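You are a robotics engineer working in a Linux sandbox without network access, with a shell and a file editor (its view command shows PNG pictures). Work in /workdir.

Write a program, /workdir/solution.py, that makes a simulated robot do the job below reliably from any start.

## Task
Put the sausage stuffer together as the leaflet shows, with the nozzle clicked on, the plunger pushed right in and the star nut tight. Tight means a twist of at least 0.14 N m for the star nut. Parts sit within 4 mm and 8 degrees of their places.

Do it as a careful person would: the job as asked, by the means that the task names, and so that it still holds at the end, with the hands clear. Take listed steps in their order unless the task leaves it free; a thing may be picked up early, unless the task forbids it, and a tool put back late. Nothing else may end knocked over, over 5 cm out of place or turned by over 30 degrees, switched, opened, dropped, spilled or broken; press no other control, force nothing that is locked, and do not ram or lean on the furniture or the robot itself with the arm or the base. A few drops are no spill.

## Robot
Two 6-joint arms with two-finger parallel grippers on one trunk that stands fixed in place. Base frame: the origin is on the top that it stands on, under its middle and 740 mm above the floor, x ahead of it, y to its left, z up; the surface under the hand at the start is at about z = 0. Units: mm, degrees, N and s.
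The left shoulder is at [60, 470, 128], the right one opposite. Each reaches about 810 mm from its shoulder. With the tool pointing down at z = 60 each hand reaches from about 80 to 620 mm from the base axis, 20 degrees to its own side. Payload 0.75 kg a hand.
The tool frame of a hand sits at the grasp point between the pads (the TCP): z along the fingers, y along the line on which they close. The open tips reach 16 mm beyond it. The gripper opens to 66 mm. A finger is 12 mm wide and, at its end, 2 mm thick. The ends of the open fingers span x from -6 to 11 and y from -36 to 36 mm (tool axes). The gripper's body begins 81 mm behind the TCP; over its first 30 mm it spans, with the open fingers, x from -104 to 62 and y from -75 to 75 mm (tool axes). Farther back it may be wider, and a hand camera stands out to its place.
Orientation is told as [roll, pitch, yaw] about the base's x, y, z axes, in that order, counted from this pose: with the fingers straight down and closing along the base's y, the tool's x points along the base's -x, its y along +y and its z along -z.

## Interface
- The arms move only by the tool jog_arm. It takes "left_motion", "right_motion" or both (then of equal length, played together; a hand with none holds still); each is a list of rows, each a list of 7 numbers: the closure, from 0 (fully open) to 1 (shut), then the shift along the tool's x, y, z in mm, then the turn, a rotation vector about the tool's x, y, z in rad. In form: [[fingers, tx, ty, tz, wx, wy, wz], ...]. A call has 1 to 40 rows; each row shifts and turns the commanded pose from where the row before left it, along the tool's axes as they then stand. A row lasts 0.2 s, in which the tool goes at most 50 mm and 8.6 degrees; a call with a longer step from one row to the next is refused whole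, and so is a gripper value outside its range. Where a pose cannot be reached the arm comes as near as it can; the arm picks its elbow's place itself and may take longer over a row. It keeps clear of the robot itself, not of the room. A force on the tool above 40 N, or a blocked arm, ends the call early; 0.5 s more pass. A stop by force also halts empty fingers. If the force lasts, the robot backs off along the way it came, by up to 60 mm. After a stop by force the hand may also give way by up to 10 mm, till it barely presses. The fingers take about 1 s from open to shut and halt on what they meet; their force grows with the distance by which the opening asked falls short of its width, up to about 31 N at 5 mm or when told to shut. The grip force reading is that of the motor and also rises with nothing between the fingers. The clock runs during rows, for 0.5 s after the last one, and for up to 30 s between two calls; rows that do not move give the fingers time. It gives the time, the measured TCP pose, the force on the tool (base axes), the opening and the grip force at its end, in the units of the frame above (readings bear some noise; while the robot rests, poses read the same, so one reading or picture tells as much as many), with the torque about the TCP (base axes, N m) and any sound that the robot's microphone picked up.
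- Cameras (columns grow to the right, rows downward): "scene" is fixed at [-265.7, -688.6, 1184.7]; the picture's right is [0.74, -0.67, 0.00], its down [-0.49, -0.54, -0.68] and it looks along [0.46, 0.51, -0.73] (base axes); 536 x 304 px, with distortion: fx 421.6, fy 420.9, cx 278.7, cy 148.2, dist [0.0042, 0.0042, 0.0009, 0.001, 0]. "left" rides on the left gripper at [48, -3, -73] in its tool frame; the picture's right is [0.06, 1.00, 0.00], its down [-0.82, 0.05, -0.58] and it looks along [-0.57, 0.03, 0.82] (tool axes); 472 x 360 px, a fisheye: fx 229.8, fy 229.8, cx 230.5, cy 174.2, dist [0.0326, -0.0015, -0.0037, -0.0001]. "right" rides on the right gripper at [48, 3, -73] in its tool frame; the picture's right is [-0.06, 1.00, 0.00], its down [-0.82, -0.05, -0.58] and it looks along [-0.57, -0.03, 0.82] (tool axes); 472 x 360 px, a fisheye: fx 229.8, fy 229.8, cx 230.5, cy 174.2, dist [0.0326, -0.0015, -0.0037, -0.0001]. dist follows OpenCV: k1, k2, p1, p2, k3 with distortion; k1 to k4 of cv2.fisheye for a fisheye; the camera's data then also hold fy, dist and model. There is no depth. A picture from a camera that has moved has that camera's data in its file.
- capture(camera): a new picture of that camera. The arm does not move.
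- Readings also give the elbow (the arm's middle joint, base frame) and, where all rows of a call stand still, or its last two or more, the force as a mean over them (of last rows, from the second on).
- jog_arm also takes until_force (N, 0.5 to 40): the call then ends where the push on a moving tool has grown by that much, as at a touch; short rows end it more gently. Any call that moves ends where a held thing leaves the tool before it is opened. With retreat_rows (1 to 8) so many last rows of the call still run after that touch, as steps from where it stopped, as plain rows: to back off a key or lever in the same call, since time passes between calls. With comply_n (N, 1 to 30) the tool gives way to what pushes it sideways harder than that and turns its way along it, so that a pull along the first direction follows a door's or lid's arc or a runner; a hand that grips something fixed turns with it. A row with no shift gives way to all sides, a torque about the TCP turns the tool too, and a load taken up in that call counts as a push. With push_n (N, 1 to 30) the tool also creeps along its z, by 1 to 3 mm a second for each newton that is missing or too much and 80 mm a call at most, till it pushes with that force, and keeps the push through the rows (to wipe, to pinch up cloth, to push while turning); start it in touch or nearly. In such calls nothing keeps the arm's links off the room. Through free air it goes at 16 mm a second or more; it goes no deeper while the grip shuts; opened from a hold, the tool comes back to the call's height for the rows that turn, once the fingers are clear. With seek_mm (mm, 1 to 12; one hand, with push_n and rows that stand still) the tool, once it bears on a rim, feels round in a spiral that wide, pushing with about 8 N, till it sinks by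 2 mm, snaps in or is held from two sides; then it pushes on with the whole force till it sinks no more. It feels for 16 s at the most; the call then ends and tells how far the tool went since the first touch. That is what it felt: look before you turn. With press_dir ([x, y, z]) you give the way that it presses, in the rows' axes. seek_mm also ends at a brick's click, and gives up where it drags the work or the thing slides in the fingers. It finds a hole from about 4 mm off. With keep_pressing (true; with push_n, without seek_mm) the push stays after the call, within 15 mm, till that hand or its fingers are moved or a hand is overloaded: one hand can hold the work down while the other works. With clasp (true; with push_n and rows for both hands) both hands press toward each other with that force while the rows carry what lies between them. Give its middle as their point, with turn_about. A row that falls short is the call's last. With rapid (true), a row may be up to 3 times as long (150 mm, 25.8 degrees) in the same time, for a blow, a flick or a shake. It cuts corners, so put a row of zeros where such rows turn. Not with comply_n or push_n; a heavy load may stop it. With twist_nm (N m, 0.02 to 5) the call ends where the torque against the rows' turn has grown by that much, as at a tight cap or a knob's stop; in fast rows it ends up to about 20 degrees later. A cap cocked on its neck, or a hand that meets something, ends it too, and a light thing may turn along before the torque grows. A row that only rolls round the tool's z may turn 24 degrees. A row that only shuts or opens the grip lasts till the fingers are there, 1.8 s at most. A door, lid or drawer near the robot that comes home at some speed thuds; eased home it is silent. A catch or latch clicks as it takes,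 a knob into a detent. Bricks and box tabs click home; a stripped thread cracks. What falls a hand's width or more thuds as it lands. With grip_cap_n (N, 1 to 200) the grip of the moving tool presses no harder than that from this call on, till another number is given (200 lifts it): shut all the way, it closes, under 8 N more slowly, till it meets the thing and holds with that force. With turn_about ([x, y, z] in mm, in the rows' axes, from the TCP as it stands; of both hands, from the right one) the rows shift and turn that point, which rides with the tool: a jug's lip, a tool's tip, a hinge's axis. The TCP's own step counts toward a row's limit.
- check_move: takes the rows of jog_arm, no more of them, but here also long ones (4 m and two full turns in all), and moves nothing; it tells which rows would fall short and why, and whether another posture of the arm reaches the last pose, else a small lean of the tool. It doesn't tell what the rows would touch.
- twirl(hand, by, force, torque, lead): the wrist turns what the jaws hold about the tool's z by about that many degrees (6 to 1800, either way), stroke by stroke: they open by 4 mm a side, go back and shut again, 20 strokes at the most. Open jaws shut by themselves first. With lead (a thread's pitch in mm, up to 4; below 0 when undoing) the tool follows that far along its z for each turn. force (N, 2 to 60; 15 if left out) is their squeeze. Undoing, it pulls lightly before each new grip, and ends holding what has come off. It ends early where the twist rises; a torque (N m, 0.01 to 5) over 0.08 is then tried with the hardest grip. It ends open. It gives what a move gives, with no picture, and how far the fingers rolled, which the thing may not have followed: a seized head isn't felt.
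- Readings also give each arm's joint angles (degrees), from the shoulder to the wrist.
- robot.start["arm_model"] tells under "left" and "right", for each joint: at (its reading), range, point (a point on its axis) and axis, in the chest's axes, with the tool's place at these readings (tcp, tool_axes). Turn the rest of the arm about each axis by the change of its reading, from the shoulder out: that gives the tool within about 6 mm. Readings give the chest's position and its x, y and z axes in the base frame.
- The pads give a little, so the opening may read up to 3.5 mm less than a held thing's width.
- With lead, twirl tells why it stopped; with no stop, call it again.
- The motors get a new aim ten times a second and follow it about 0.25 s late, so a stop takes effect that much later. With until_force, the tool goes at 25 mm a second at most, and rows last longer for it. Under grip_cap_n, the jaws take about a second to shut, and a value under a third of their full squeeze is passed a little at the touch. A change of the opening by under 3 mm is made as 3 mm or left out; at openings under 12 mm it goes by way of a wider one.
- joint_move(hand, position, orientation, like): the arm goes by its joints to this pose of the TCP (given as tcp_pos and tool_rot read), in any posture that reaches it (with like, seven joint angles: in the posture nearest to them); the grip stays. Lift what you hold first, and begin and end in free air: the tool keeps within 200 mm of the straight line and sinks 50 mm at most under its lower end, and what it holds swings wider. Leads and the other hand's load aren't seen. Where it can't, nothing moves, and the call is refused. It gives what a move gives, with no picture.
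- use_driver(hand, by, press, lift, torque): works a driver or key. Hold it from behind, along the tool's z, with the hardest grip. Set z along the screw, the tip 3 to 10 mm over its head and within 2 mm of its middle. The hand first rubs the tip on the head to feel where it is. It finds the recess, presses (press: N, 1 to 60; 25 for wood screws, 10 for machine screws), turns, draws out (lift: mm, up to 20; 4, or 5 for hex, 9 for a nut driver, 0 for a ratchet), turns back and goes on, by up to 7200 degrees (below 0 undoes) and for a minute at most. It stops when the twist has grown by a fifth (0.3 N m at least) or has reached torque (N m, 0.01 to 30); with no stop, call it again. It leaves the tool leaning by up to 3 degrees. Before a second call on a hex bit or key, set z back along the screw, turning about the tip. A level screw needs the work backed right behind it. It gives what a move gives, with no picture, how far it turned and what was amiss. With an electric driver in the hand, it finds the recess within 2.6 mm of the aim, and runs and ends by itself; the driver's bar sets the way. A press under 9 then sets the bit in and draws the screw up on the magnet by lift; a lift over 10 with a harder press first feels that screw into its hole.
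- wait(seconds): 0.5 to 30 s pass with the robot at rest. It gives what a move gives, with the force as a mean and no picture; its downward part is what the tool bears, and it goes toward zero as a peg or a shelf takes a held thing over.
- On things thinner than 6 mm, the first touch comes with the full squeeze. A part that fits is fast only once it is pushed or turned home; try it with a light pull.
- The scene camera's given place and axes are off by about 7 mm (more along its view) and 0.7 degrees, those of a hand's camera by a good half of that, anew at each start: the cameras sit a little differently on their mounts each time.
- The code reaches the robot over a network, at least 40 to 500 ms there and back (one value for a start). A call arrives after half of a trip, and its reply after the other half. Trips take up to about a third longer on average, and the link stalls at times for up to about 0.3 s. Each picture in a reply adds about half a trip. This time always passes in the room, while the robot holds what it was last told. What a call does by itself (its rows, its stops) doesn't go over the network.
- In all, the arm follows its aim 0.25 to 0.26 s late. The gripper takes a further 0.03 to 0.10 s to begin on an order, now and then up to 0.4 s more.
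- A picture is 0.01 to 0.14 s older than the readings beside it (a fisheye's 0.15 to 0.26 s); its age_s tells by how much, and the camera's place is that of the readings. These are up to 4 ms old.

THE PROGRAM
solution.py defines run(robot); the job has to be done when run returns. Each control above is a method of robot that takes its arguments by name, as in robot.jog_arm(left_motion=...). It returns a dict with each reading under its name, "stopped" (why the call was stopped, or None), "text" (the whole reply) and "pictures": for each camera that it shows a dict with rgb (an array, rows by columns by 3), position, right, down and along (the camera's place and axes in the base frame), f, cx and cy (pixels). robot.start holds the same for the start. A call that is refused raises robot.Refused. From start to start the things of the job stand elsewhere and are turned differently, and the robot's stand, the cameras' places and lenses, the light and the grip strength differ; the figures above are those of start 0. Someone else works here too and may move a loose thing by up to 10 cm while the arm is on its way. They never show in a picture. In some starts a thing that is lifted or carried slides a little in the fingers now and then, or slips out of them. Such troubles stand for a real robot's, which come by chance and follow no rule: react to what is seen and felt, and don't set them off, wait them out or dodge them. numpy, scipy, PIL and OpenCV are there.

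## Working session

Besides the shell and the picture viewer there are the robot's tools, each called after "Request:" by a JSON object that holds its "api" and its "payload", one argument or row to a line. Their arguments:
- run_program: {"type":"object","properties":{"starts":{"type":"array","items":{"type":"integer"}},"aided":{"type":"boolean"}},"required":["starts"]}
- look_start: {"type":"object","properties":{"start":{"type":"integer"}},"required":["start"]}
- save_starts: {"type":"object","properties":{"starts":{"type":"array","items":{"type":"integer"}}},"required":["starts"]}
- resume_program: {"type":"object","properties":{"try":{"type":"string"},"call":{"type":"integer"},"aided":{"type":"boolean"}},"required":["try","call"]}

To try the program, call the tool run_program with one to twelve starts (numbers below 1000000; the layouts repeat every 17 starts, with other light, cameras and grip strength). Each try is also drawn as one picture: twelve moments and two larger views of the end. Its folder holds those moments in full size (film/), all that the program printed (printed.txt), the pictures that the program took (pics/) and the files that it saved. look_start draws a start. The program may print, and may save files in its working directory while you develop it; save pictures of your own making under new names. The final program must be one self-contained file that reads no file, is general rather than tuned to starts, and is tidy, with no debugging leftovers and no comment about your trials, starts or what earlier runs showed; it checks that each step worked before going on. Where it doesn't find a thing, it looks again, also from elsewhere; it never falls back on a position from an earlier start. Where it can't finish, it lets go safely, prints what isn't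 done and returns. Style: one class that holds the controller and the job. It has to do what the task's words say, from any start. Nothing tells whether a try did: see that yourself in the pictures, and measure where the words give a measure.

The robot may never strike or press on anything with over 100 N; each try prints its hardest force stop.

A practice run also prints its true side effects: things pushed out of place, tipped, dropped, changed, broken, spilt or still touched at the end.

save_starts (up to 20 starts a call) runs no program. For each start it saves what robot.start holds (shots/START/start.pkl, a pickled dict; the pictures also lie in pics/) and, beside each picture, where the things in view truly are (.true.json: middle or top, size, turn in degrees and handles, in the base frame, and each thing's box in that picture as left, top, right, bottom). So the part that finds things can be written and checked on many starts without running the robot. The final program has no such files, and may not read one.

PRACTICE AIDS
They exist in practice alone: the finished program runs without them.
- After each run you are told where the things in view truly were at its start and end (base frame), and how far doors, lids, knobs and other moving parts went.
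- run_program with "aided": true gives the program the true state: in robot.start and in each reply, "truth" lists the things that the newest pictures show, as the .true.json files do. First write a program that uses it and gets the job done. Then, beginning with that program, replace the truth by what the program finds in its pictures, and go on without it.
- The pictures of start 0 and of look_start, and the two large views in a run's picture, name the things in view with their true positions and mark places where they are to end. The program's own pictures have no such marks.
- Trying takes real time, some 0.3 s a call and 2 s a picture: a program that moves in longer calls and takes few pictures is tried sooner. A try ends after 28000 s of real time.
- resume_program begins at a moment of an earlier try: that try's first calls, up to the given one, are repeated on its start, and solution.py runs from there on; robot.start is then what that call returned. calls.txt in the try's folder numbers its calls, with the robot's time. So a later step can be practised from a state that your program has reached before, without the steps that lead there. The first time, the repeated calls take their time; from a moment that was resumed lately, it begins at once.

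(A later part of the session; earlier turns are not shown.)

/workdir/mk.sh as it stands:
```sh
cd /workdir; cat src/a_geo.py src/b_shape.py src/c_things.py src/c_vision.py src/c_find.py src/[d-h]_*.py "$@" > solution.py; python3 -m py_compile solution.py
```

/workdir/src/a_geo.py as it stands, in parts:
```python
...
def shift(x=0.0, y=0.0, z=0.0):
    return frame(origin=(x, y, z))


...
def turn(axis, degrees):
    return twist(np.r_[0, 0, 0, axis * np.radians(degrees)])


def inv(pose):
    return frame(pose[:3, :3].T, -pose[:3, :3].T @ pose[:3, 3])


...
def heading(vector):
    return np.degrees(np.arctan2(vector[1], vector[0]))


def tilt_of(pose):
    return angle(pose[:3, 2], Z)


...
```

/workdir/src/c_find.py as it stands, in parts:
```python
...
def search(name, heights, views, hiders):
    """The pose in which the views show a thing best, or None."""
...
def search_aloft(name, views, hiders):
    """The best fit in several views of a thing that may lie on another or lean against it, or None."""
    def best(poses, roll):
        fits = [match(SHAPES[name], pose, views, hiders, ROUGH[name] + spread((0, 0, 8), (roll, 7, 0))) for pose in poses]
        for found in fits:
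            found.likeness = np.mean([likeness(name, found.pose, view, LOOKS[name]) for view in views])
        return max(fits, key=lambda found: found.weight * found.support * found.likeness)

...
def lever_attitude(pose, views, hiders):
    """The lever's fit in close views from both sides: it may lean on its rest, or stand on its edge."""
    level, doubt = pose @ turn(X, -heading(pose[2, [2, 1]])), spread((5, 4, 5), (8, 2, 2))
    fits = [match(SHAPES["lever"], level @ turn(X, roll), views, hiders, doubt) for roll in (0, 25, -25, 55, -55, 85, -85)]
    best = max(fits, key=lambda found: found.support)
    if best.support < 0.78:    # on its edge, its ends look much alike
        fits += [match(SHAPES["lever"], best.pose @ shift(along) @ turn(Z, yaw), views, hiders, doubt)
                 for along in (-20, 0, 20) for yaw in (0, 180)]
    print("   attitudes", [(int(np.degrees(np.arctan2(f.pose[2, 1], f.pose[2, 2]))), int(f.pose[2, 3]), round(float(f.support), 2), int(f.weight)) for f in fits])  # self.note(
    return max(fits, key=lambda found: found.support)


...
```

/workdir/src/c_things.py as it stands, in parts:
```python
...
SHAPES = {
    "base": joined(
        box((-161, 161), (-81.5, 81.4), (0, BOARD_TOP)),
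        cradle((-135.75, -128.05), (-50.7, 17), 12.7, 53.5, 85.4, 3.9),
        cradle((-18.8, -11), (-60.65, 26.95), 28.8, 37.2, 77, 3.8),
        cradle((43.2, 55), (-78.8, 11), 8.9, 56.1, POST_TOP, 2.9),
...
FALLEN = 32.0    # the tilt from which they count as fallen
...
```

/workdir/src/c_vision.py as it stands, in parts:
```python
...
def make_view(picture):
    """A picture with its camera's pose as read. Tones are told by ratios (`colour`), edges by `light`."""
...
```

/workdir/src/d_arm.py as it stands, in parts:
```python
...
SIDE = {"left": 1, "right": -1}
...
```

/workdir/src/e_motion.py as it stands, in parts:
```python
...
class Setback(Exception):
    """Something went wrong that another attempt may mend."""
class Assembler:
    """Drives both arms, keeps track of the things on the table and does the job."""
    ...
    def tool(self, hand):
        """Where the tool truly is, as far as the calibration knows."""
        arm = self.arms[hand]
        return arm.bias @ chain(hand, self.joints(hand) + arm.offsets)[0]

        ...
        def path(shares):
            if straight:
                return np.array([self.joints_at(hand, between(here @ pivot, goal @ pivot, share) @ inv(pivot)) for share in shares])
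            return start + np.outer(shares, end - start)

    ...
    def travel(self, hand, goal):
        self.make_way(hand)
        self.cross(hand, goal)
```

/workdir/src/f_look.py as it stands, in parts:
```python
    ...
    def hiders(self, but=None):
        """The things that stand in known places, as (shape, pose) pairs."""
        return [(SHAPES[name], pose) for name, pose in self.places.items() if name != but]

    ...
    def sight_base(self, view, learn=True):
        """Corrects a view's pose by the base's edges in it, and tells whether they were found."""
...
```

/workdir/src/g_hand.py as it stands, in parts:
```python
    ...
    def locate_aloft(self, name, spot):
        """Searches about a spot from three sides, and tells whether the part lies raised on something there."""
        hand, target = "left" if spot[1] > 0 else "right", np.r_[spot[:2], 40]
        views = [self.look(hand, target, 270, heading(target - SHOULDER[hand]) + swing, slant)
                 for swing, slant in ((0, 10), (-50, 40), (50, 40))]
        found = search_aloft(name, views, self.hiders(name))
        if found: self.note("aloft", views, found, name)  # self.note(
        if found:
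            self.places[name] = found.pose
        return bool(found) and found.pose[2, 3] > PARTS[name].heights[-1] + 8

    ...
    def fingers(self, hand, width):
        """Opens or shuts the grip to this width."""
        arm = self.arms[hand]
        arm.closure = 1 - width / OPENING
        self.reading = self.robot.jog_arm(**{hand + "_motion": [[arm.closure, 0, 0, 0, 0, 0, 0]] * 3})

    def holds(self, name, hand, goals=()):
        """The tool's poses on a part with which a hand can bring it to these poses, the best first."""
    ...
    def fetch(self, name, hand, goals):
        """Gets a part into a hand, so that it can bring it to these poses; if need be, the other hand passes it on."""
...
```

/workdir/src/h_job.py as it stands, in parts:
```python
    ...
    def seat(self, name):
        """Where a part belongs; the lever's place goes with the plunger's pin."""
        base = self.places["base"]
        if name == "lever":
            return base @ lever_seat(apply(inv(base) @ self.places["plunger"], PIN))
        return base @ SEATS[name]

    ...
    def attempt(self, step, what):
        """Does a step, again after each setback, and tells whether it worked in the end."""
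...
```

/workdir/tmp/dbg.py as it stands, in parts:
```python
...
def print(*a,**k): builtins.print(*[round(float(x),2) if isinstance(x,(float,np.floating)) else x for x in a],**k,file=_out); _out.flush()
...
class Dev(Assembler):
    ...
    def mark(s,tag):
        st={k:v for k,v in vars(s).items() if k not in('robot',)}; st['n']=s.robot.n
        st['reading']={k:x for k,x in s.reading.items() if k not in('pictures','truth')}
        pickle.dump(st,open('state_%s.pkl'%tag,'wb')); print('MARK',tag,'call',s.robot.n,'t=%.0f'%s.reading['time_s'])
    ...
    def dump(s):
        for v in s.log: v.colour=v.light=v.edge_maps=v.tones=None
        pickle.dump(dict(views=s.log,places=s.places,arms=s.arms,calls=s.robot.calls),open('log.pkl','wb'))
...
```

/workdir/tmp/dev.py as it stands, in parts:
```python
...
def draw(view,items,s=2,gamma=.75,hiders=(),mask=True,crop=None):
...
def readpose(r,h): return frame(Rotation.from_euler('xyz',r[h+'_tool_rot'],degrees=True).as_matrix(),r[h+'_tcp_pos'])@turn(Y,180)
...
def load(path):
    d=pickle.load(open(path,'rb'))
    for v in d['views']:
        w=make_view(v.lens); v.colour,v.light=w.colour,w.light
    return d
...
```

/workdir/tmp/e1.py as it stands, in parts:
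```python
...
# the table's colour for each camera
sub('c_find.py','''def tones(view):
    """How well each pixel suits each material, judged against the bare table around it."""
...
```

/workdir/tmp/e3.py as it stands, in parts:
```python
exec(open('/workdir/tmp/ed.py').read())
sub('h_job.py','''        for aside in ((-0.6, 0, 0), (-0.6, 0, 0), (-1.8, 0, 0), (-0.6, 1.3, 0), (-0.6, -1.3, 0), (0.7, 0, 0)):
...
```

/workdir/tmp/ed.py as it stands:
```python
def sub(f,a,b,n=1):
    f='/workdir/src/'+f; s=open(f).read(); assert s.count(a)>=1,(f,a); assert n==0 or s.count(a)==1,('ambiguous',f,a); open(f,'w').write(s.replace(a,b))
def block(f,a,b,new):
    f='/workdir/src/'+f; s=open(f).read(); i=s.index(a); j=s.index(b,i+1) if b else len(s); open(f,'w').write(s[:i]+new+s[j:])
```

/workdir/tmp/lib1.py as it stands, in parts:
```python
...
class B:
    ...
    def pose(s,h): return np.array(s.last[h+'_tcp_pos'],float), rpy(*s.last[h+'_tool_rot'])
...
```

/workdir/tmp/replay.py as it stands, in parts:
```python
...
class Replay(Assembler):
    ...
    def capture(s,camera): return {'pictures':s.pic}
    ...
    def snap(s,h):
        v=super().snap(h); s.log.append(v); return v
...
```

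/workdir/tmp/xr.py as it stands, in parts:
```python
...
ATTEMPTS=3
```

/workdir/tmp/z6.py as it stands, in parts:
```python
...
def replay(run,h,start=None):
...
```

View /workdir/tmp/a.png

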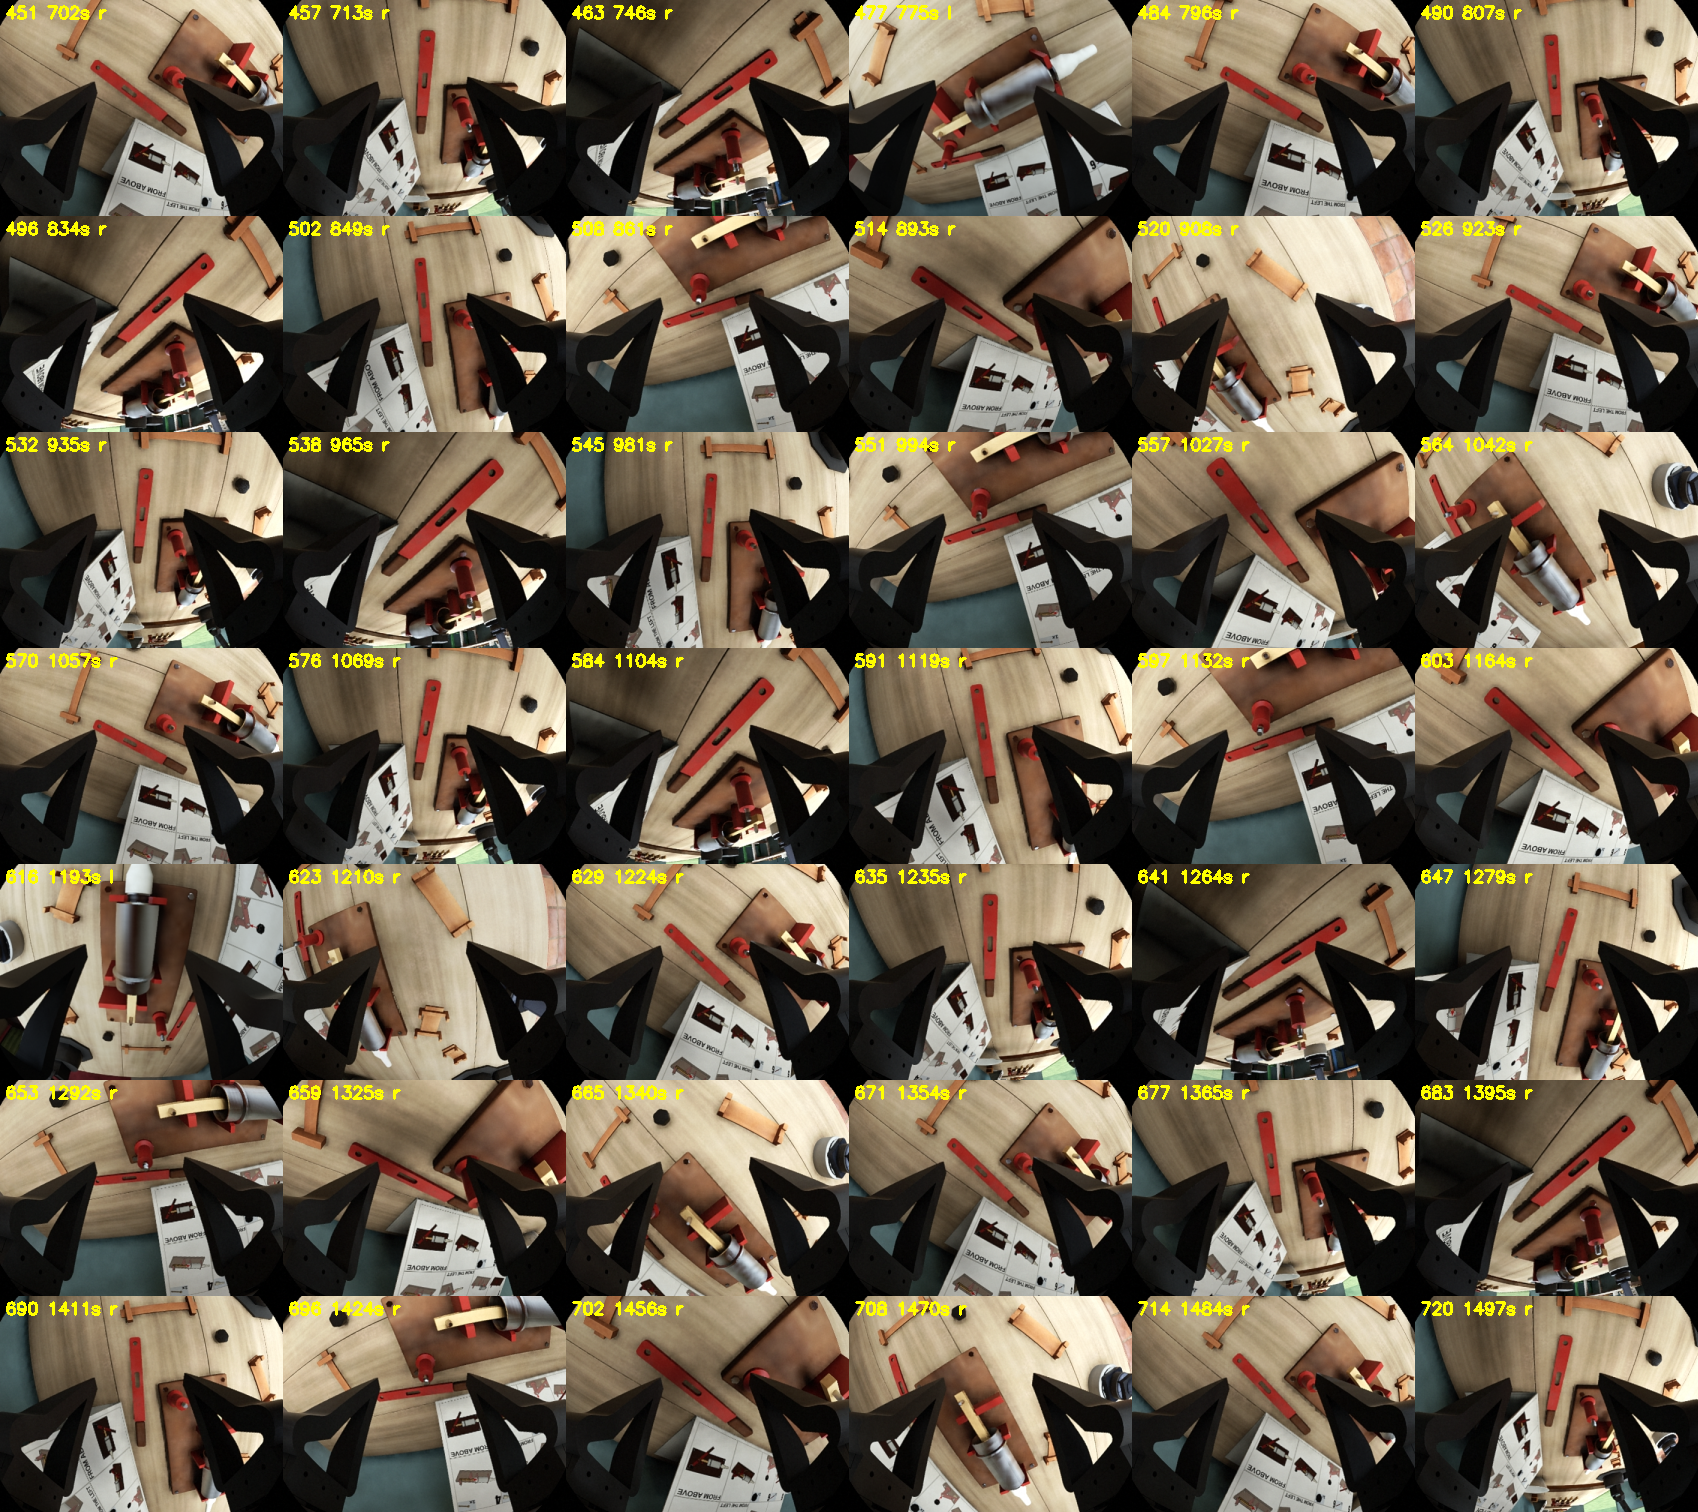

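Request:
{"api": "save_starts", "payload": {
  "starts": [117]
}}

```text
shots/117: start.pkl, pics/000_scene.true.json, pics/000_right.true.json, pics/000_left.true.json
```

```bash
cd /workdir; python3 - <<'E'
exec(open('tmp/ed.py').read())
sub('c_find.py','if best.support < 0.78:    # on its edge','if tilt_of(best.pose) > FALLEN:    # on its edge')
E
grep capture runs/076_start117/calls.txt | awk '$2>660 && $2<1600 {printf "%s:%d ",$1,$2}'
cat > tmp/t117.py <<'E'
exec(open('/workdir/tmp/replay.py').read())
import io,contextlib
def quiet(f,*k):
    with contextlib.redirect_stdout(io.StringIO()): return f(*k)
def show(f): return 's%.2f w%d l%.2f %s yaw %.0f tilt %.0f'%(f.support,f.weight,getattr(f,'likeness',0),f.pose[:3,3].round(),heading(f.pose[:,0]),tilt_of(f.pose)) if f else None
run='076_start117'
a=Replay(run,'078_start127'); allp=list(a.pics)
s0=pickle.load(open('/workdir/shots/117/start.pkl','rb'))
a.on={h:inv(readpose(s0,h))@make_view(s0['pictures'][h]).read for h in SIDE}
if os.path.exists('/workdir/tmp/s117.pkl'):
    vars(a).update(pickle.load(open('/workdir/tmp/s117.pkl','rb')))
else:
    quiet(a.find_base)
    for n in ('barrel','nozzle','plunger'): a.places[n]=a.seat(n)
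    pickle.dump({k:getattr(a,k) for k in('arms','sightings','doubt','places')},open('/workdir/tmp/s117.pkl','wb'))
caps=[int(l.split()[0]) for l in open(f'/workdir/runs/{run}/calls.txt') if 'capture' in l]
P=dict(zip(caps,allp[len(allp)-len(caps):]))
def view(c,sight=True):
    a.pics=[P[c]]; h=P[c].split('_')[-1][:-4]; v=a.snap(h)
    if sight: a.sight_base(v,learn=False)
    return v
#MAIN
print({k:(p[:3,3],heading(p[:,0])) for k,p in a.places.items()})
hid=a.hiders(); ims=[]
for lo,att in ((448,(460,463)),(484,(496,499))):
    f=search('lever',(6,18),[view(lo)],hid); print(lo,show(f))
    vs=[view(c) for c in att]
    g=lever_attitude(f.pose,vs,hid); print(show(g))
    ims+=[draw(v,[(SHAPES['lever'],g.pose)]+hid) for v in vs]
cv2.imwrite('/workdir/tmp/a.png',np.vstack([np.hstack(ims[:2]),np.hstack(ims[2:])]))
E
time python3 tmp/t117.py 2>&1 | tail
```

```text
441:675 444:681 448:693 451:702 454:707 457:713 460:739 463:746 473:770 477:775 481:788 484:796 487:800 490:807 493:828 496:834 499:841 502:849 505:856 508:861 511:869 514:893 517:900 520:908 523:916 526:923 529:928 532:935 535:959 538:965 542:973 545:981 548:989 551:994 554:1002 557:1027 560:1033 564:1042 567:1049 570:1057 573:1061 576:1069 579:1095 584:1104 588:1112 591:1119 594:1126 597:1132 600:1139 603:1164 606:1170 616:1193 619:1198 623:1210 626:1217 629:1224 632:1229 635:1235 638:1258 641:1264 644:1272 647:1279 650:1287 653:1292 656:1299 659:1325 662:1331 665:1340 668:1347 671:1354 674:1359 677:1365 680:1389 683:1395 687:1403 690:1411 693:1418 696:1424 699:1431 702:1456 705:1462 708:1470 711:1477 714:1484 717:1490 720:1497 723:1521 726:1528 733:1547 739:1553 746:1560 752:1566 757:1575 762:1585 764:1586 767:1589 769:1591 {'base': (array([336.1 , -58.67,   2.78]), np.float64(-90.51976534350122)), 'leaflet':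 (array([504.,  15.,   0.]), np.float64(-90.0)), 'barrel': (array([319.84,  17.36,  67.99]), np.float64(-90.51976534350122)), 'nozzle': (array([320.79, 121.95,  68.02]), np.float64(-90.51976534350122)), 'plunger': (array([319.3 , -42.54,  67.26]), np.float64(-90.51976534350122))}
448 s0.93 w155 l0.84 [ 463. -208.    6.] yaw 82 tilt 4
   attitudes [(-1, 7, 0.78, 357), (-1, 7, 0.78, 356), (-1, 7, 0.78, 356), (36, 1, 0.44, 169), (-57, -1, 0.6, 261), (83, 9, 0.56, 249), (-58, -1, 0.68, 287)]
s0.78 w357 l0.00 [ 462. -206.    7.] yaw 83 tilt 1
484 s0.93 w171 l0.84 [ 462. -208.    3.] yaw 82 tilt 10
   attitudes [(0, 5, 0.77, 235), (0, 5, 0.77, 236), (0, 5, 0.77, 235), (35, 8, 0.56, 171), (-62, -3, 0.68, 198), (118, -3, 0.71, 150), (-62, -3, 0.64, 194)]
s0.77 w236 l0.00 [ 461. -206.    5.] yaw 83 tilt 1
real	0m23.567s
user	0m25.382s
sys	0m0.554s
```

View /workdir/tmp/a.png

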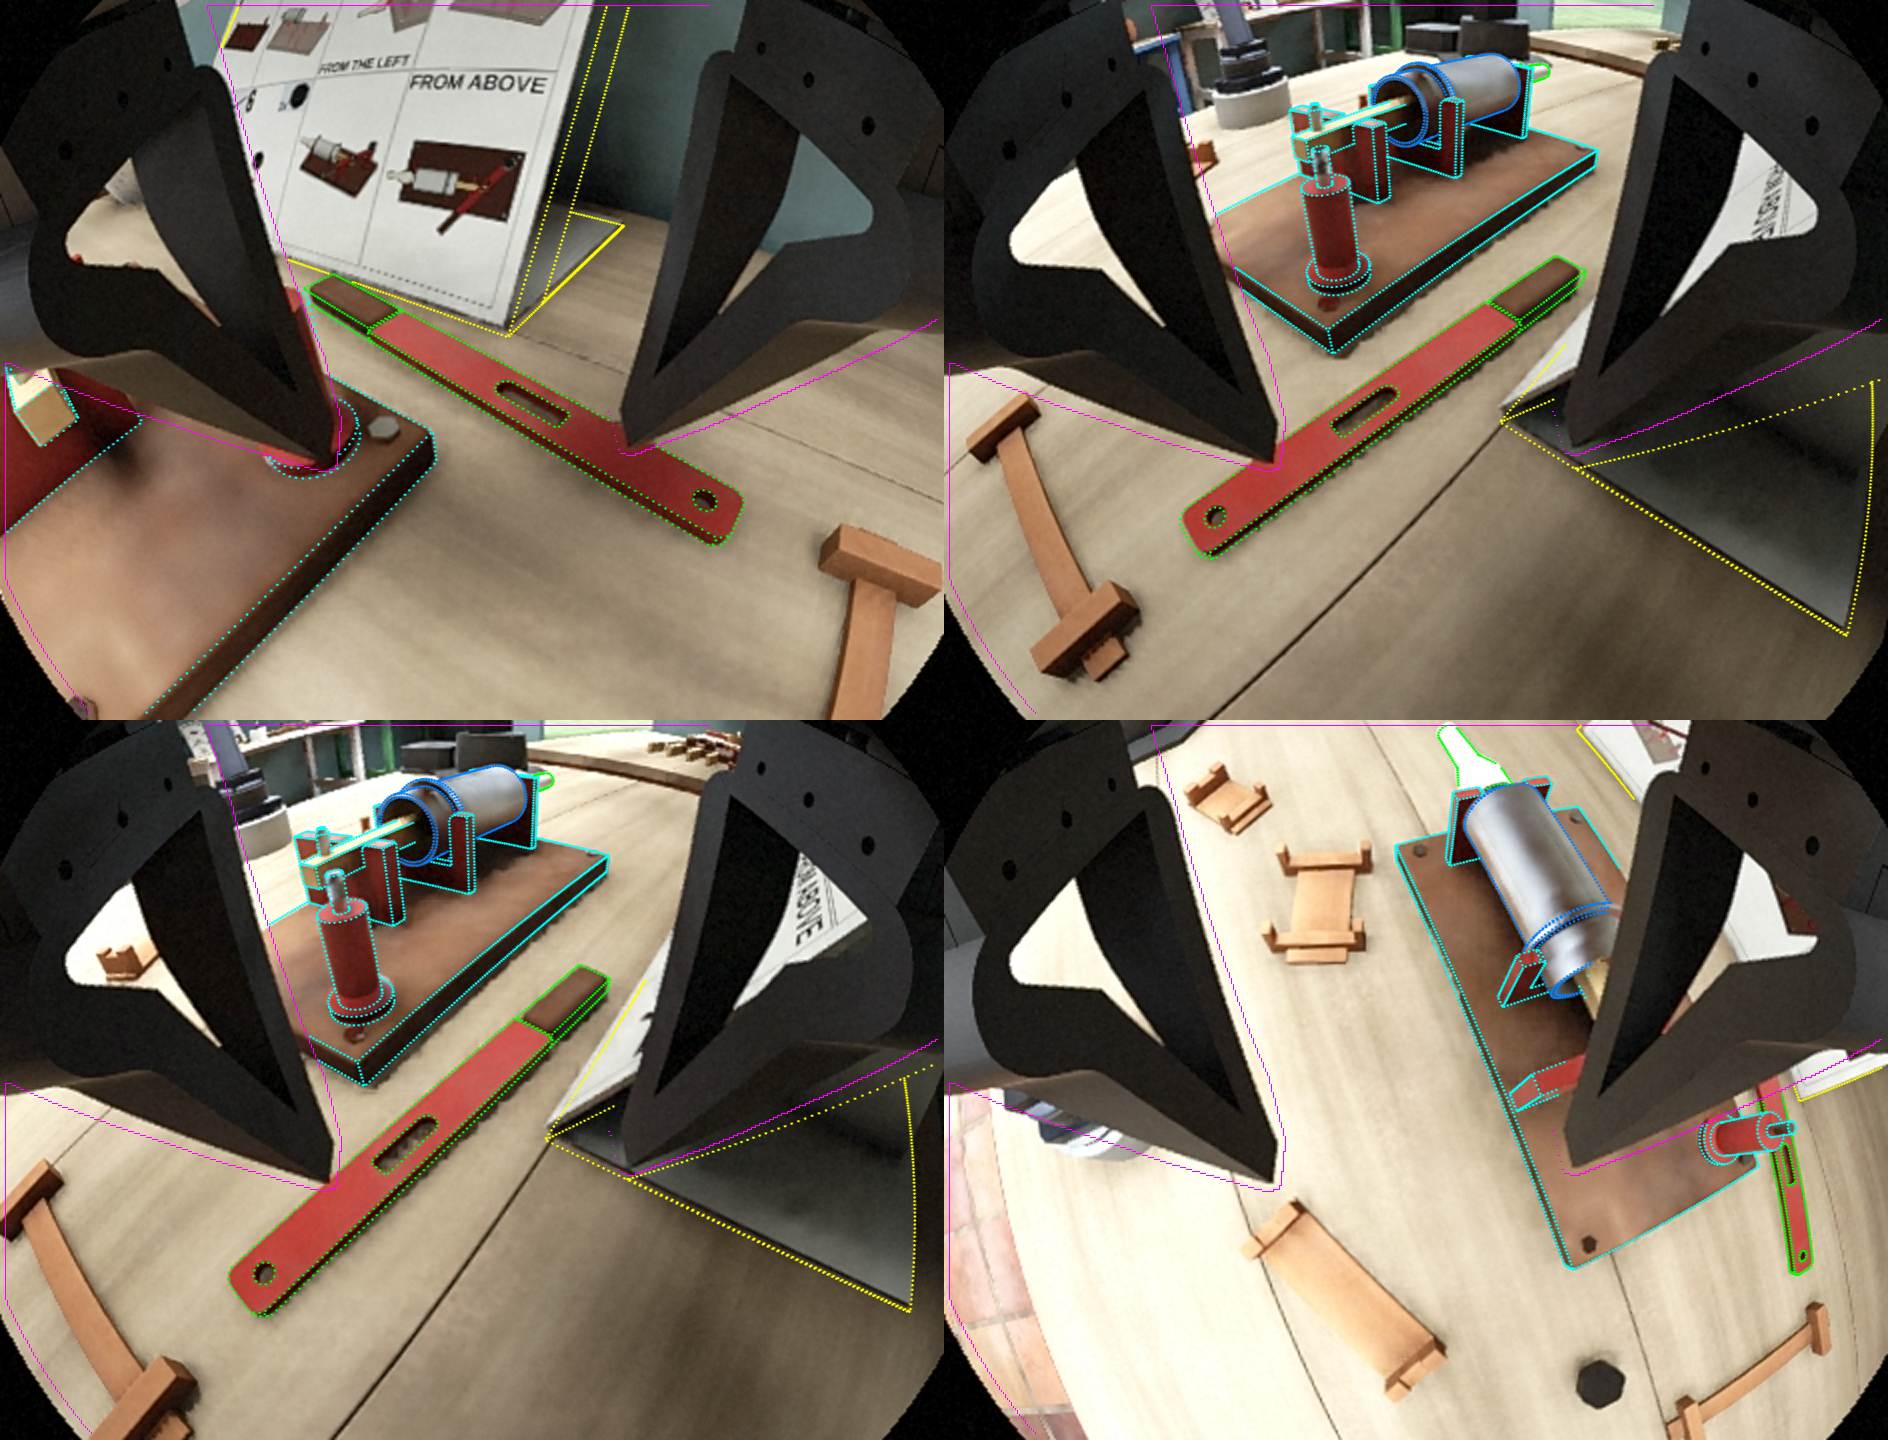

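```bash
cd /workdir; cat > tmp/t117b.py <<'E'
exec(open('/workdir/tmp/t117.py').read().split('#MAIN')[0])
def job(seq):
    lo,al,att=seq; hid=a.hiders()
    f=search('lever',(6,18),[view(lo)],hid); out=['%d loc %s'%(lo,show(f))]
    vs=[view(c) for c in al]
    g=quiet(search_aloft,'lever',vs,hid,*([[f.pose] if f else []] if NEW else [])); out.append('    aloft %s'%show(g))
    p=(g or f)
    if p: out.append('    att %s'%show(quiet(lever_attitude,p.pose,[view(c) for c in att],hid)))
    return '\n'.join(out)
NEW=len(sys.argv)>1
import multiprocessing as mp
cv2.setNumThreads(1)
with mp.get_context('fork').Pool(2) as pool:
    for r in pool.imap(job,[(448,(451,454,457),(460,463)),(481,(484,487,490),(493,496)),(523,(526,529,532),(535,538)),(542,(545,548,551),(554,557))][:4 if NEW else 2]): print(r,flush=True)
E
export OMP_NUM_THREADS=1 OPENBLAS_NUM_THREADS=1; python3 tmp/t117b.py; grep -n -A16 "^def search_aloft" src/c_find.py; grep -n -A12 "def locate_aloft" src/f_look.py
```

```text
448 loc s0.93 w155 l0.84 [ 463. -208.    6.] yaw 82 tilt 4
    aloft s0.68 w333 l0.87 [ 462. -205.    6.] yaw -98 tilt 3
    att s0.62 w208 l0.00 [ 472. -191.   -2.] yaw -97 tilt 58
481 loc s0.90 w160 l0.83 [ 463. -208.    7.] yaw 83 tilt 6
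    aloft s0.70 w317 l0.85 [ 464. -195.    5.] yaw -98 tilt 6
    att s0.59 w230 l0.00 [ 462. -195.    8.] yaw -97 tilt 18
142:def search_aloft(name, views, hiders):
143-    """The best fit in several views of a thing that may lie on another or lean against it, or None."""
144-    def best(poses, roll):
145-        fits = [match(SHAPES[name], pose, views, hiders, ROUGH[name] + spread((0, 0, 8), (roll, 7, 0))) for pose in poses]
146-        for found in fits:
147-            found.likeness = np.mean([likeness(name, found.pose, view, LOOKS[name]) for view in views])
148-        return max(fits, key=lambda found: found.weight * found.support * found.likeness)
149-
150-    levels = [pose for height in (30, 50, 70, 90) for pose, _ in candidates(views[:1], name, height, hiders, 2)]
151-    if not levels:
152-        return None
153-    pitched = best([pose @ turn(Y, pitch) for pose in levels for pitch in (-30, -15, 0, 15, 30)], 0).pose
154-    found = best([pitched @ turn(X, roll) for roll in (0, 35, -35)], 10)
155-    print("   aloft", found.pose[:3, 3], found.support, found.weight, found.likeness)  # self.note(
156-    return found if found.support > 0.62 and found.likeness > 0.3 else None
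157-
158-
```

```bash
cd /workdir; grep -n "search_aloft" src/*.py; python3 - <<'E'
exec(open('tmp/ed.py').read())
sub('c_find.py','''def search_aloft(name, views, hiders):
    """The best fit in several views of a thing that may lie on another or lean against it, or None."""''','''def search_aloft(name, views, hiders, hints):
    """The best fit in several views of a thing that may lie on another, lean against it or be in one of these poses; or None."""''')
sub('c_find.py','''    pitched = best([pose @ turn(Y, pitch) for pose in levels for pitch in (-30, -15, 0, 15, 30)], 0).pose
    found = best([pitched @ turn(X, roll) for roll in (0, 35, -35)], 10)
''','''    pitched = best([pose @ turn(Y, pitch) for pose in levels for pitch in (-30, -15, 0, 15, 30)] + hints, 0).pose
    found = best([pitched @ turn(X, roll) for roll in (0, 35, -35)] + [pitched @ turn(Z, 180)], 10)
''')
sub('f_look.py','search_aloft(name, views, self.hiders(name))','search_aloft(name, views, self.hiders(name), [self.places[name]] if name in self.places else [])')
E
export OMP_NUM_THREADS=1 OPENBLAS_NUM_THREADS=1; time python3 tmp/t117b.py new
```

```text
src/c_find.py:142:def search_aloft(name, views, hiders):
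src/g_hand.py:43:        found = search_aloft(name, views, self.hiders(name))
448 loc s0.93 w155 l0.84 [ 463. -208.    6.] yaw 82 tilt 4
    aloft s0.88 w430 l0.85 [ 462. -207.    5.] yaw 82 tilt 1
    att s0.78 w356 l0.00 [ 462. -206.    7.] yaw 83 tilt 1
481 loc s0.90 w160 l0.83 [ 463. -208.    7.] yaw 83 tilt 6
    aloft s0.84 w398 l0.85 [ 462. -207.    5.] yaw 82 tilt 7
    att s0.75 w364 l0.00 [ 462. -206.    6.] yaw 83 tilt 1
523 loc s0.95 w175 l0.84 [ 464. -209.    8.] yaw 83 tilt 2
    aloft s0.87 w404 l0.85 [ 462. -207.    5.] yaw 82 tilt 2
    att s0.77 w389 l0.00 [ 462. -206.    7.] yaw 83 tilt 1
542 loc s0.88 w53 l0.96 [ 466. -194.    4.] yaw -100 tilt 4
    aloft s0.89 w399 l0.84 [ 463. -208.    4.] yaw 82 tilt 2
    att s0.86 w363 l0.00 [ 462. -206.    6.] yaw 82 tilt 2
Traceback (most recent call last):
  File "<stdin>", line 10, in <module>
  File "<string>", line 2, in sub
AssertionError: ('/workdir/src/f_look.py', 'search_aloft(name, views, self.hiders(name))')

real	0m57.687s
user	1m50.325s
sys	0m0.962s
```

```bash
cd /workdir; python3 - <<'E'
exec(open('tmp/ed.py').read())
sub('g_hand.py','search_aloft(name, views, self.hiders(name))','search_aloft(name, views, self.hiders(name), [self.places[name]] if name in self.places else [])')
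E
cat tmp/drops.py; cat st.sh; grep -h "left the tool" runs/0{53,56,57,65,69,75,76,77}_*/printed.txt | sed 's/: stopped.*(\(.*\) hand).*/ \1/' | sort | uniq -c | sort -rn; grep -h "^Setback" runs/0{65,69,75,76,77}_*/printed.txt | grep -v "left the tool" | cut -c1-110 | sort | uniq -c | sort -rn
```

```text
def script(a):
    """whole job; named parts are let fall once on their way over the base"""
    bring,done=Assembler.orient,set()
    def o2(s,*hands):
        hand=hands[0]; arm=a.arms[hand]; name=arm.load
        base=a.places['base']
        if name in INJ and name not in done:
            P=apply(inv(base),(a.tool(hand)@arm.grip)[:3,3])
            if abs(P[1])<130 and P[2]>85 and np.linalg.norm((a.tool(hand)@arm.grip)[:2,3]-a.seat(name)[:2,3])<150:
                done.add(name)
                rng=np.random.default_rng(int(abs(base[0,3]*1000))%1000+SEED)
                here=a.tool(hand); back=unit((arm.source[:3,3]-here[:3,3])*(1,1,0))*rng.uniform(15,70)
                a.glide(hand,shift(*back)@shift(z=rng.uniform(0,20))@between(here,frame(arm.source[:3,:3],here[:3,3]),rng.uniform(.1,.4)),speed=15)
                a.fingers(hand,OPENING); print('Setback INJECT drop',name,(a.tool(hand)@arm.grip)[:3,3],[t['name'] for t in ()])
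                arm.closure=1.0; a.fingers(hand,0)
                raise Setback('the held thing left the tool')
        return bring(s,*hands)
    type(a).orient=o2
    for k in SKIP: setattr(type(a),k,lambda s: None)
    a.run()
# summary of the runs with this number
for r in /workdir/runs/$1_start*; do echo "== $(basename $r) $(grep -a MARK $r/dbg.txt | tail -1)"; grep -a "Setback\|Not done\|put together\|TEXT\|Error" $r/dbg.txt | grep -av "heard: snap\|TEXT None \[.stops so far" | sed 's/  */ /g' | cut -c1-${2:-130}; done
      7 Setback while putting the lever on left
      6 Setback while seating the barrel left
      5 Setback while putting the lever on right
      3 Setback while clicking the nozzle on left
      2 Setback while putting the plunger in right
     10 Setback while checking lever and plunger again: the lever does not sit in its place
      7 Setback while putting the lever on: the lever was not found
      6 Setback while putting the lever on: the lever has moved
      6 Setback while putting the lever on: the lever has fallen out of reach
      6 Setback while moving the nut aside: the nut has moved
      4 Setback while putting the lever on: the lever has swung in the fingers
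      3 Setback while seating the barrel: the barrel jams in the cradles
      2 Setback while seating the barrel: the barrel's collar rests on the cradle
      2 Setback while putting the lever on: the lever does not lie the right way up
      2 Setback while clicking the nozzle on: the nozzle is not between the fingers
      1 Setback while starting the nut: the nut has moved
      1 Setback while putting the lever on: the left hand bears on something
      1 Setback while putting the lever on: stopped in row 7 (left hand): the force on the tool passed its limit at 48
      1 Setback while clicking the nozzle on: the nozzle does not show in the fingers
```

```bash
cd /workdir; cat > tmp/xv.py <<'E'
def script(a):
    """job up to the plunger; then the lever is dropped several times on its way, and taken up again"""
    def truth(tag):
        r=a.robot.capture(camera='scene')
        print('Setback TRUTH',tag,[(t['centre'],t['yaw'],t.get('tilt')) for t in r.get('truth',[]) if t['name'].endswith('lever')],'t=%d'%a.reading['time_s'])
    if 'base' not in a.places:
        for st in (a.find_base,a.survey,a.fit_barrel,a.fit_plunger,a.push_plunger):
            if not a.attempt(st,st.__name__): return
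        a.mark('ready')
    rng=np.random.default_rng(int(abs(a.places['base'][0,3]*1000))%1000+SEED)
    drive,left=Assembler.drive,[None]
    def drop(hand):
        left[0]=None
        print('Setback INJECT drop',hand,(a.tool(hand)@a.arms[hand].grip)[:3,3])
        a.fingers(hand,45); a.fingers(hand,0); truth('dropped')
        raise Setback('dropped')
    def d2(s,hand,aims):
        arm=a.arms[hand]
        if left[0] is not None and arm.load=='lever' and not arm.touching and len(aims)>2:
            if left[0]<len(aims):
                drive(s,hand,aims[:max(left[0],1)]); drop(hand)
            left[0]-=len(aims)
        return drive(s,hand,aims)
    type(a).drive=d2
    goals=[shift(z=h)@a.seat('lever') for h in (0,50)]
    hand="right" if any(o.cost<1.5 for o in a.holds("lever","right",goals)) else "left"
    for k in range(DROPS):
        first=[True]
        def step():
            if first:
                if k==0: left[0]=int(rng.uniform(15,60))
                a.fetch('lever',hand,goals) if not a.arms[hand].load else None
                if k: left[0]=int(rng.uniform(5,35))
                a.travel(hand,shift(z=65)@a.seat('lever')@inv(a.arms[hand].grip)); drop(hand)
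            a.fetch('lever',hand,goals)
        def guarded():
            try: step()
            except Setback as e:
                if str(e)=='dropped' or 'left the tool' in str(e): first.clear(); left[0]=None
                raise
        ok=a.attempt(guarded,'lever'); print('Setback RESULT',k,ok,'t=%d'%a.reading['time_s']); a.mark('d%d'%k)
        if not ok or a.reading['time_s']>1500: break
    truth('end')
SEED=0; DROPS=4; ATTEMPTS=5
E
sh mk.sh tmp/dbg.py tmp/xv.py
```

```text
(no output)
```

Request:
{"api": "run_program", "payload": {
  "starts": [8,15,6,10,2,13,5,3],
  "aided": true
}}

```text
start 8: the program ran to its end; ended at 1755 s after 824 calls; force stops 0; side effects: st lever is still touched; picture: runs/080_start8/film.png
truly, at the start (base frame, mm): stuffer barrel middle [226.0, 270.0, 42.0], turned 13.0 degrees; plunger middle [308.0, -53.0, 33.0], turned -78.0 degrees; stuffer lever middle [487.0, -272.0, 6.0], turned 174.0 degrees; sausage nozzle middle [402.0, 488.0, 30.0], turned -80.0 degrees; star nut middle [512.0, 366.0, 11.0], turned 94.0 degrees; barrel rest middle [222.0, 272.0, 15.0], turned -77.0 degrees; nozzle rest middle [405.0, 483.0, 13.0], turned -61.0 degrees
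truly, at the end (base frame, mm): stuffer barrel middle [421.0, 219.0, 68.0], turned 0.0 degrees; plunger middle [421.0, 159.0, 68.0], turned -90.0 degrees; stuffer lever middle [365.0, 152.0, 59.0], turned 132.0 degrees; sausage nozzle middle [402.0, 488.0, 30.0], turned -80.0 degrees; star nut middle [512.0, 366.0, 11.0], turned 94.0 degrees; barrel rest middle [223.0, 272.0, 15.0], turned -77.0 degrees; plunger rest middle [304.0, -46.0, 14.0], turned -77.0 degrees; nozzle rest middle [405.0, 483.0, 13.0], turned -61.0 degrees; leaflet middle [699.0, 200.0, 133.0], turned -90.0 degrees; lever rest middle [480.0, -190.0, 8.0], turned 180.0 degrees

start 15: the program ran to its end; ended at 1045 s after 485 calls; force stops 0; side effects: st lever is still touched; picture: runs/080_start15/film.png
truly, at the start (base frame, mm): stuffer barrel middle [192.0, 80.0, 42.0], turned -22.0 degrees; plunger middle [120.0, -192.0, 33.0], turned -66.0 degrees; stuffer lever middle [467.0, -201.0, 6.0], turned 87.0 degrees; sausage nozzle middle [136.0, 237.0, 30.0], turned -80.0 degrees; star nut middle [440.0, 162.0, 11.0], turned 42.0 degrees; barrel rest middle [189.0, 83.0, 15.0], turned -112.0 degrees; leaflet middle [601.0, 15.0, 133.0], turned -90.0 degrees; plunger rest middle [116.0, -185.0, 14.0], turned -66.0 degrees; nozzle rest middle [138.0, 232.0, 13.0], turned -60.0 degrees; lever rest middle [380.0, -390.0, 8.0], turned 180.0 degrees
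truly, at the end (base frame, mm): stuffer barrel middle [321.0, 19.0, 68.0], turned -1.0 degrees; plunger middle [321.0, -42.0, 68.0], turned -90.0 degrees; stuffer lever middle [234.0, -36.0, 100.0], turned 143.0 degrees; sausage nozzle middle [136.0, 237.0, 30.0], turned -80.0 degrees; star nut middle [440.0, 162.0, 11.0], turned 42.0 degrees; barrel rest middle [189.0, 84.0, 15.0], turned -112.0 degrees; plunger rest middle [115.0, -186.0, 14.0], turned -68.0 degrees; nozzle rest middle [138.0, 232.0, 13.0], turned -60.0 degrees; leaflet middle [601.0, 15.0, 133.0], turned -90.0 degrees; meat basin middle [580.0, 480.0, 36.0], turned -90.0 degrees; lever rest middle [380.0, -390.0, 8.0], turned 180.0 degrees

start 6: the program ran to its end; ended at 1100 s after 614 calls; force stops 0; side effects: st lever is still touched; st lever was dropped, not set down; picture: runs/080_start6/film.png
truly, at the start (base frame, mm): stuffer barrel middle [224.0, 174.0, 42.0], turned 21.0 degrees; plunger middle [223.0, -130.0, 33.0], turned -115.0 degrees; stuffer lever middle [480.0, -390.0, 8.0], turned -141.0 degrees; sausage nozzle middle [268.0, 372.0, 30.0], turned -141.0 degrees; star nut middle [458.0, 276.0, 11.0], turned 172.0 degrees; plunger rest middle [226.0, -123.0, 14.0], turned -115.0 degrees; nozzle rest middle [265.0, 367.0, 13.0], turned -121.0 degrees; barrel rest middle [220.0, 174.0, 15.0], turned -69.0 degrees; leaflet middle [662.0, 73.0, 133.0], turned -83.0 degrees; lever rest middle [551.0, -314.0, 8.0], turned -167.0 degrees
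truly, at the end (base frame, mm): stuffer barrel middle [420.0, 119.0, 68.0], turned -1.0 degrees; plunger middle [420.0, 58.0, 68.0], turned -90.0 degrees; stuffer lever middle [403.0, -19.0, 128.0], turned 142.0 degrees; sausage nozzle middle [268.0, 372.0, 30.0], turned -141.0 degrees; star nut middle [458.0, 276.0, 11.0], turned 172.0 degrees; plunger rest middle [226.0, -123.0, 14.0], turned -115.0 degrees; barrel rest middle [220.0, 174.0, 15.0], turned -69.0 degrees; leaflet middle [662.0, 73.0, 133.0], turned -83.0 degrees; lever rest middle [551.0, -314.0, 8.0], turned -167.0 degrees; nozzle rest middle [265.0, 367.0, 13.0], turned -121.0 degrees

start 10: the program ran to its end; ended at 1662 s after 686 calls; force stops 0; side effects: none; picture: runs/080_start10/film.png
truly, at the start (base frame, mm): stuffer barrel middle [250.0, 193.0, 42.0], turned 34.0 degrees; plunger middle [184.0, -123.0, 33.0], turned -52.0 degrees; stuffer lever middle [443.0, -280.0, 7.0], turned -60.0 degrees; sausage nozzle middle [386.0, 302.0, 30.0], turned -82.0 degrees; star nut middle [438.0, 386.0, 11.0], turned -140.0 degrees; plunger rest middle [179.0, -117.0, 14.0], turned -52.0 degrees; barrel rest middle [246.0, 193.0, 15.0], turned -56.0 degrees; nozzle rest middle [389.0, 298.0, 13.0], turned -62.0 degrees; lever rest middle [505.0, -295.0, 8.0], turned -154.0 degrees; leaflet middle [673.0, 120.0, 133.0], turned -85.0 degrees
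truly, at the end (base frame, mm): stuffer barrel middle [421.0, 119.0, 68.0], turned -1.0 degrees; plunger middle [421.0, 57.0, 68.0], turned -90.0 degrees; stuffer lever middle [351.0, 24.0, 60.0], turned 169.0 degrees; sausage nozzle middle [386.0, 302.0, 30.0], turned -82.0 degrees; star nut middle [438.0, 386.0, 11.0], turned -140.0 degrees; plunger rest middle [179.0, -118.0, 14.0], turned -52.0 degrees; barrel rest middle [247.0, 193.0, 15.0], turned -55.0 degrees; nozzle rest middle [389.0, 298.0, 13.0], turned -62.0 degrees; leaflet middle [673.0, 120.0, 133.0], turned -85.0 degrees; lever rest middle [499.0, -297.0, 8.0], turned -156.0 degrees

start 2: the program ran to its end; ended at 1006 s after 710 calls; force stops 0; side effects: st lever is still touched; st lever was dropped, not set down; picture: runs/080_start2/film.png
truly, at the start (base frame, mm): stuffer barrel middle [192.0, 253.0, 42.0], turned 30.0 degrees; plunger middle [279.0, -96.0, 33.0], turned -53.0 degrees; stuffer lever middle [455.0, -230.0, 8.0], turned -106.0 degrees; sausage nozzle middle [327.0, 401.0, 30.0], turned -75.0 degrees; star nut middle [550.0, 393.0, 11.0], turned -100.0 degrees; barrel rest middle [188.0, 253.0, 15.0], turned -60.0 degrees; nozzle rest middle [330.0, 397.0, 13.0], turned -55.0 degrees; leaflet middle [691.0, 198.0, 133.0], turned -92.0 degrees
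truly, at the end (base frame, mm): stuffer barrel middle [420.0, 219.0, 68.0], turned -1.0 degrees; plunger middle [421.0, 159.0, 68.0], turned -90.0 degrees; stuffer lever middle [347.0, 70.0, 57.0], turned 92.0 degrees; sausage nozzle middle [327.0, 401.0, 30.0], turned -75.0 degrees; star nut middle [550.0, 393.0, 11.0], turned -100.0 degrees; plunger rest middle [275.0, -89.0, 14.0], turned -53.0 degrees; barrel rest middle [188.0, 253.0, 15.0], turned -60.0 degrees; lever rest middle [496.0, -181.0, 8.0], turned -160.0 degrees; nozzle rest middle [330.0, 397.0, 13.0], turned -55.0 degrees; leaflet middle [691.0, 198.0, 133.0], turned -92.0 degrees

start 13: the program ran to its end; ended at 832 s after 437 calls; force stops 0; side effects: st lever is still touched; picture: runs/080_start13/film.png
truly, at the start (base frame, mm): stuffer barrel middle [168.0, 149.0, 42.0], turned 14.0 degrees; plunger middle [204.0, -159.0, 33.0], turned -117.0 degrees; stuffer lever middle [454.0, -303.0, 8.0], turned -104.0 degrees; sausage nozzle middle [329.0, 360.0, 30.0], turned -129.0 degrees; star nut middle [366.0, 203.0, 11.0], turned 171.0 degrees; barrel rest middle [164.0, 150.0, 15.0], turned -76.0 degrees; nozzle rest middle [327.0, 355.0, 13.0], turned -109.0 degrees; plunger rest middle [208.0, -152.0, 14.0], turned -117.0 degrees; leaflet middle [617.0, 65.0, 133.0], turned -96.0 degrees; lever rest middle [418.0, -291.0, 8.0], turned 172.0 degrees
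truly, at the end (base frame, mm): stuffer barrel middle [371.0, 69.0, 68.0], turned -1.0 degrees; plunger middle [371.0, 9.0, 68.0], turned -90.0 degrees; stuffer lever middle [352.0, -67.0, 130.0], turned 142.0 degrees; sausage nozzle middle [329.0, 360.0, 30.0], turned -129.0 degrees; star nut middle [366.0, 203.0, 11.0], turned 171.0 degrees; plunger rest middle [205.0, -150.0, 14.0], turned -117.0 degrees; nozzle rest middle [327.0, 355.0, 13.0], turned -109.0 degrees; lever rest middle [418.0, -291.0, 8.0], turned 172.0 degrees; leaflet middle [617.0, 65.0, 133.0], turned -96.0 degrees; barrel rest middle [164.0, 150.0, 15.0], turned -76.0 degrees; meat basin middle [630.0, 530.0, 36.0], turned -90.0 degrees

start 5: the program ran to its end; ended at 1551 s after 734 calls; force stops 0; side effects: st lever is still touched; picture: runs/080_start5/film.png
truly, at the start (base frame, mm): stuffer barrel middle [147.0, 215.0, 42.0], turned 33.0 degrees; plunger middle [250.0, -101.0, 33.0], turned -94.0 degrees; stuffer lever middle [415.0, -196.0, 8.0], turned 88.0 degrees; sausage nozzle middle [243.0, 424.0, 30.0], turned -145.0 degrees; star nut middle [377.0, 412.0, 11.0], turned -124.0 degrees; nozzle rest middle [239.0, 419.0, 13.0], turned -125.0 degrees; leaflet middle [589.0, 257.0, 133.0], turned -82.0 degrees; meat basin middle [630.0, 630.0, 36.0], turned -90.0 degrees; barrel rest middle [143.0, 215.0, 15.0], turned -57.0 degrees; lever rest middle [430.0, -240.0, 8.0], turned -180.0 degrees
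truly, at the end (base frame, mm): stuffer barrel middle [370.0, 169.0, 68.0], turned -1.0 degrees; plunger middle [371.0, 108.0, 68.0], turned -90.0 degrees; stuffer lever middle [308.0, 86.0, 109.0], turned 155.0 degrees; sausage nozzle middle [243.0, 424.0, 30.0], turned -145.0 degrees; star nut middle [377.0, 412.0, 11.0], turned -124.0 degrees; plunger rest middle [249.0, -94.0, 14.0], turned -94.0 degrees; barrel rest middle [143.0, 215.0, 15.0], turned -57.0 degrees; leaflet middle [589.0, 257.0, 133.0], turned -82.0 degrees; nozzle rest middle [239.0, 419.0, 13.0], turned -125.0 degrees; lever rest middle [430.0, -240.0, 8.0], turned -180.0 degrees

start 3: the program ran to its end; ended at 1439 s after 695 calls; force stops 0; side effects: none; picture: runs/080_start3/film.png
truly, at the start (base frame, mm): stuffer barrel middle [271.0, 120.0, 42.0], turned 2.0 degrees; plunger middle [296.0, -127.0, 33.0], turned -96.0 degrees; stuffer lever middle [434.0, -319.0, 6.0], turned 108.0 degrees; sausage nozzle middle [367.0, 385.0, 30.0], turned -99.0 degrees; star nut middle [489.0, 254.0, 11.0], turned -128.0 degrees; nozzle rest middle [368.0, 380.0, 13.0], turned -79.0 degrees; barrel rest middle [267.0, 121.0, 15.0], turned -88.0 degrees; plunger rest middle [297.0, -119.0, 14.0], turned -96.0 degrees; leaflet middle [681.0, 48.0, 133.0], turned -81.0 degrees; lever rest middle [546.0, -272.0, 8.0], turned 175.0 degrees
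truly, at the end (base frame, mm): stuffer barrel middle [420.0, 119.0, 68.0], turned -1.0 degrees; plunger middle [420.0, 59.0, 68.0], turned -90.0 degrees; stuffer lever middle [338.0, -41.0, 12.0], turned 88.0 degrees; sausage nozzle middle [367.0, 385.0, 30.0], turned -99.0 degrees; star nut middle [489.0, 254.0, 11.0], turned -128.0 degrees; plunger rest middle [295.0, -119.0, 14.0], turned -95.0 degrees; lever rest middle [546.0, -272.0, 8.0], turned 175.0 degrees; nozzle rest middle [368.0, 380.0, 13.0], turned -79.0 degrees; barrel rest middle [268.0, 121.0, 15.0], turned -88.0 degrees; leaflet middle [681.0, 48.0, 133.0], turned -81.0 degrees
```

```bash
cd /workdir; sh st.sh 079 110 | sed 's/Setback //'
```

```text
== 079_start* grep: /workdir/runs/079_start*/dbg.txt: No such file or directory
grep: /workdir/runs/079_start*/dbg.txt: No such file or directory
```

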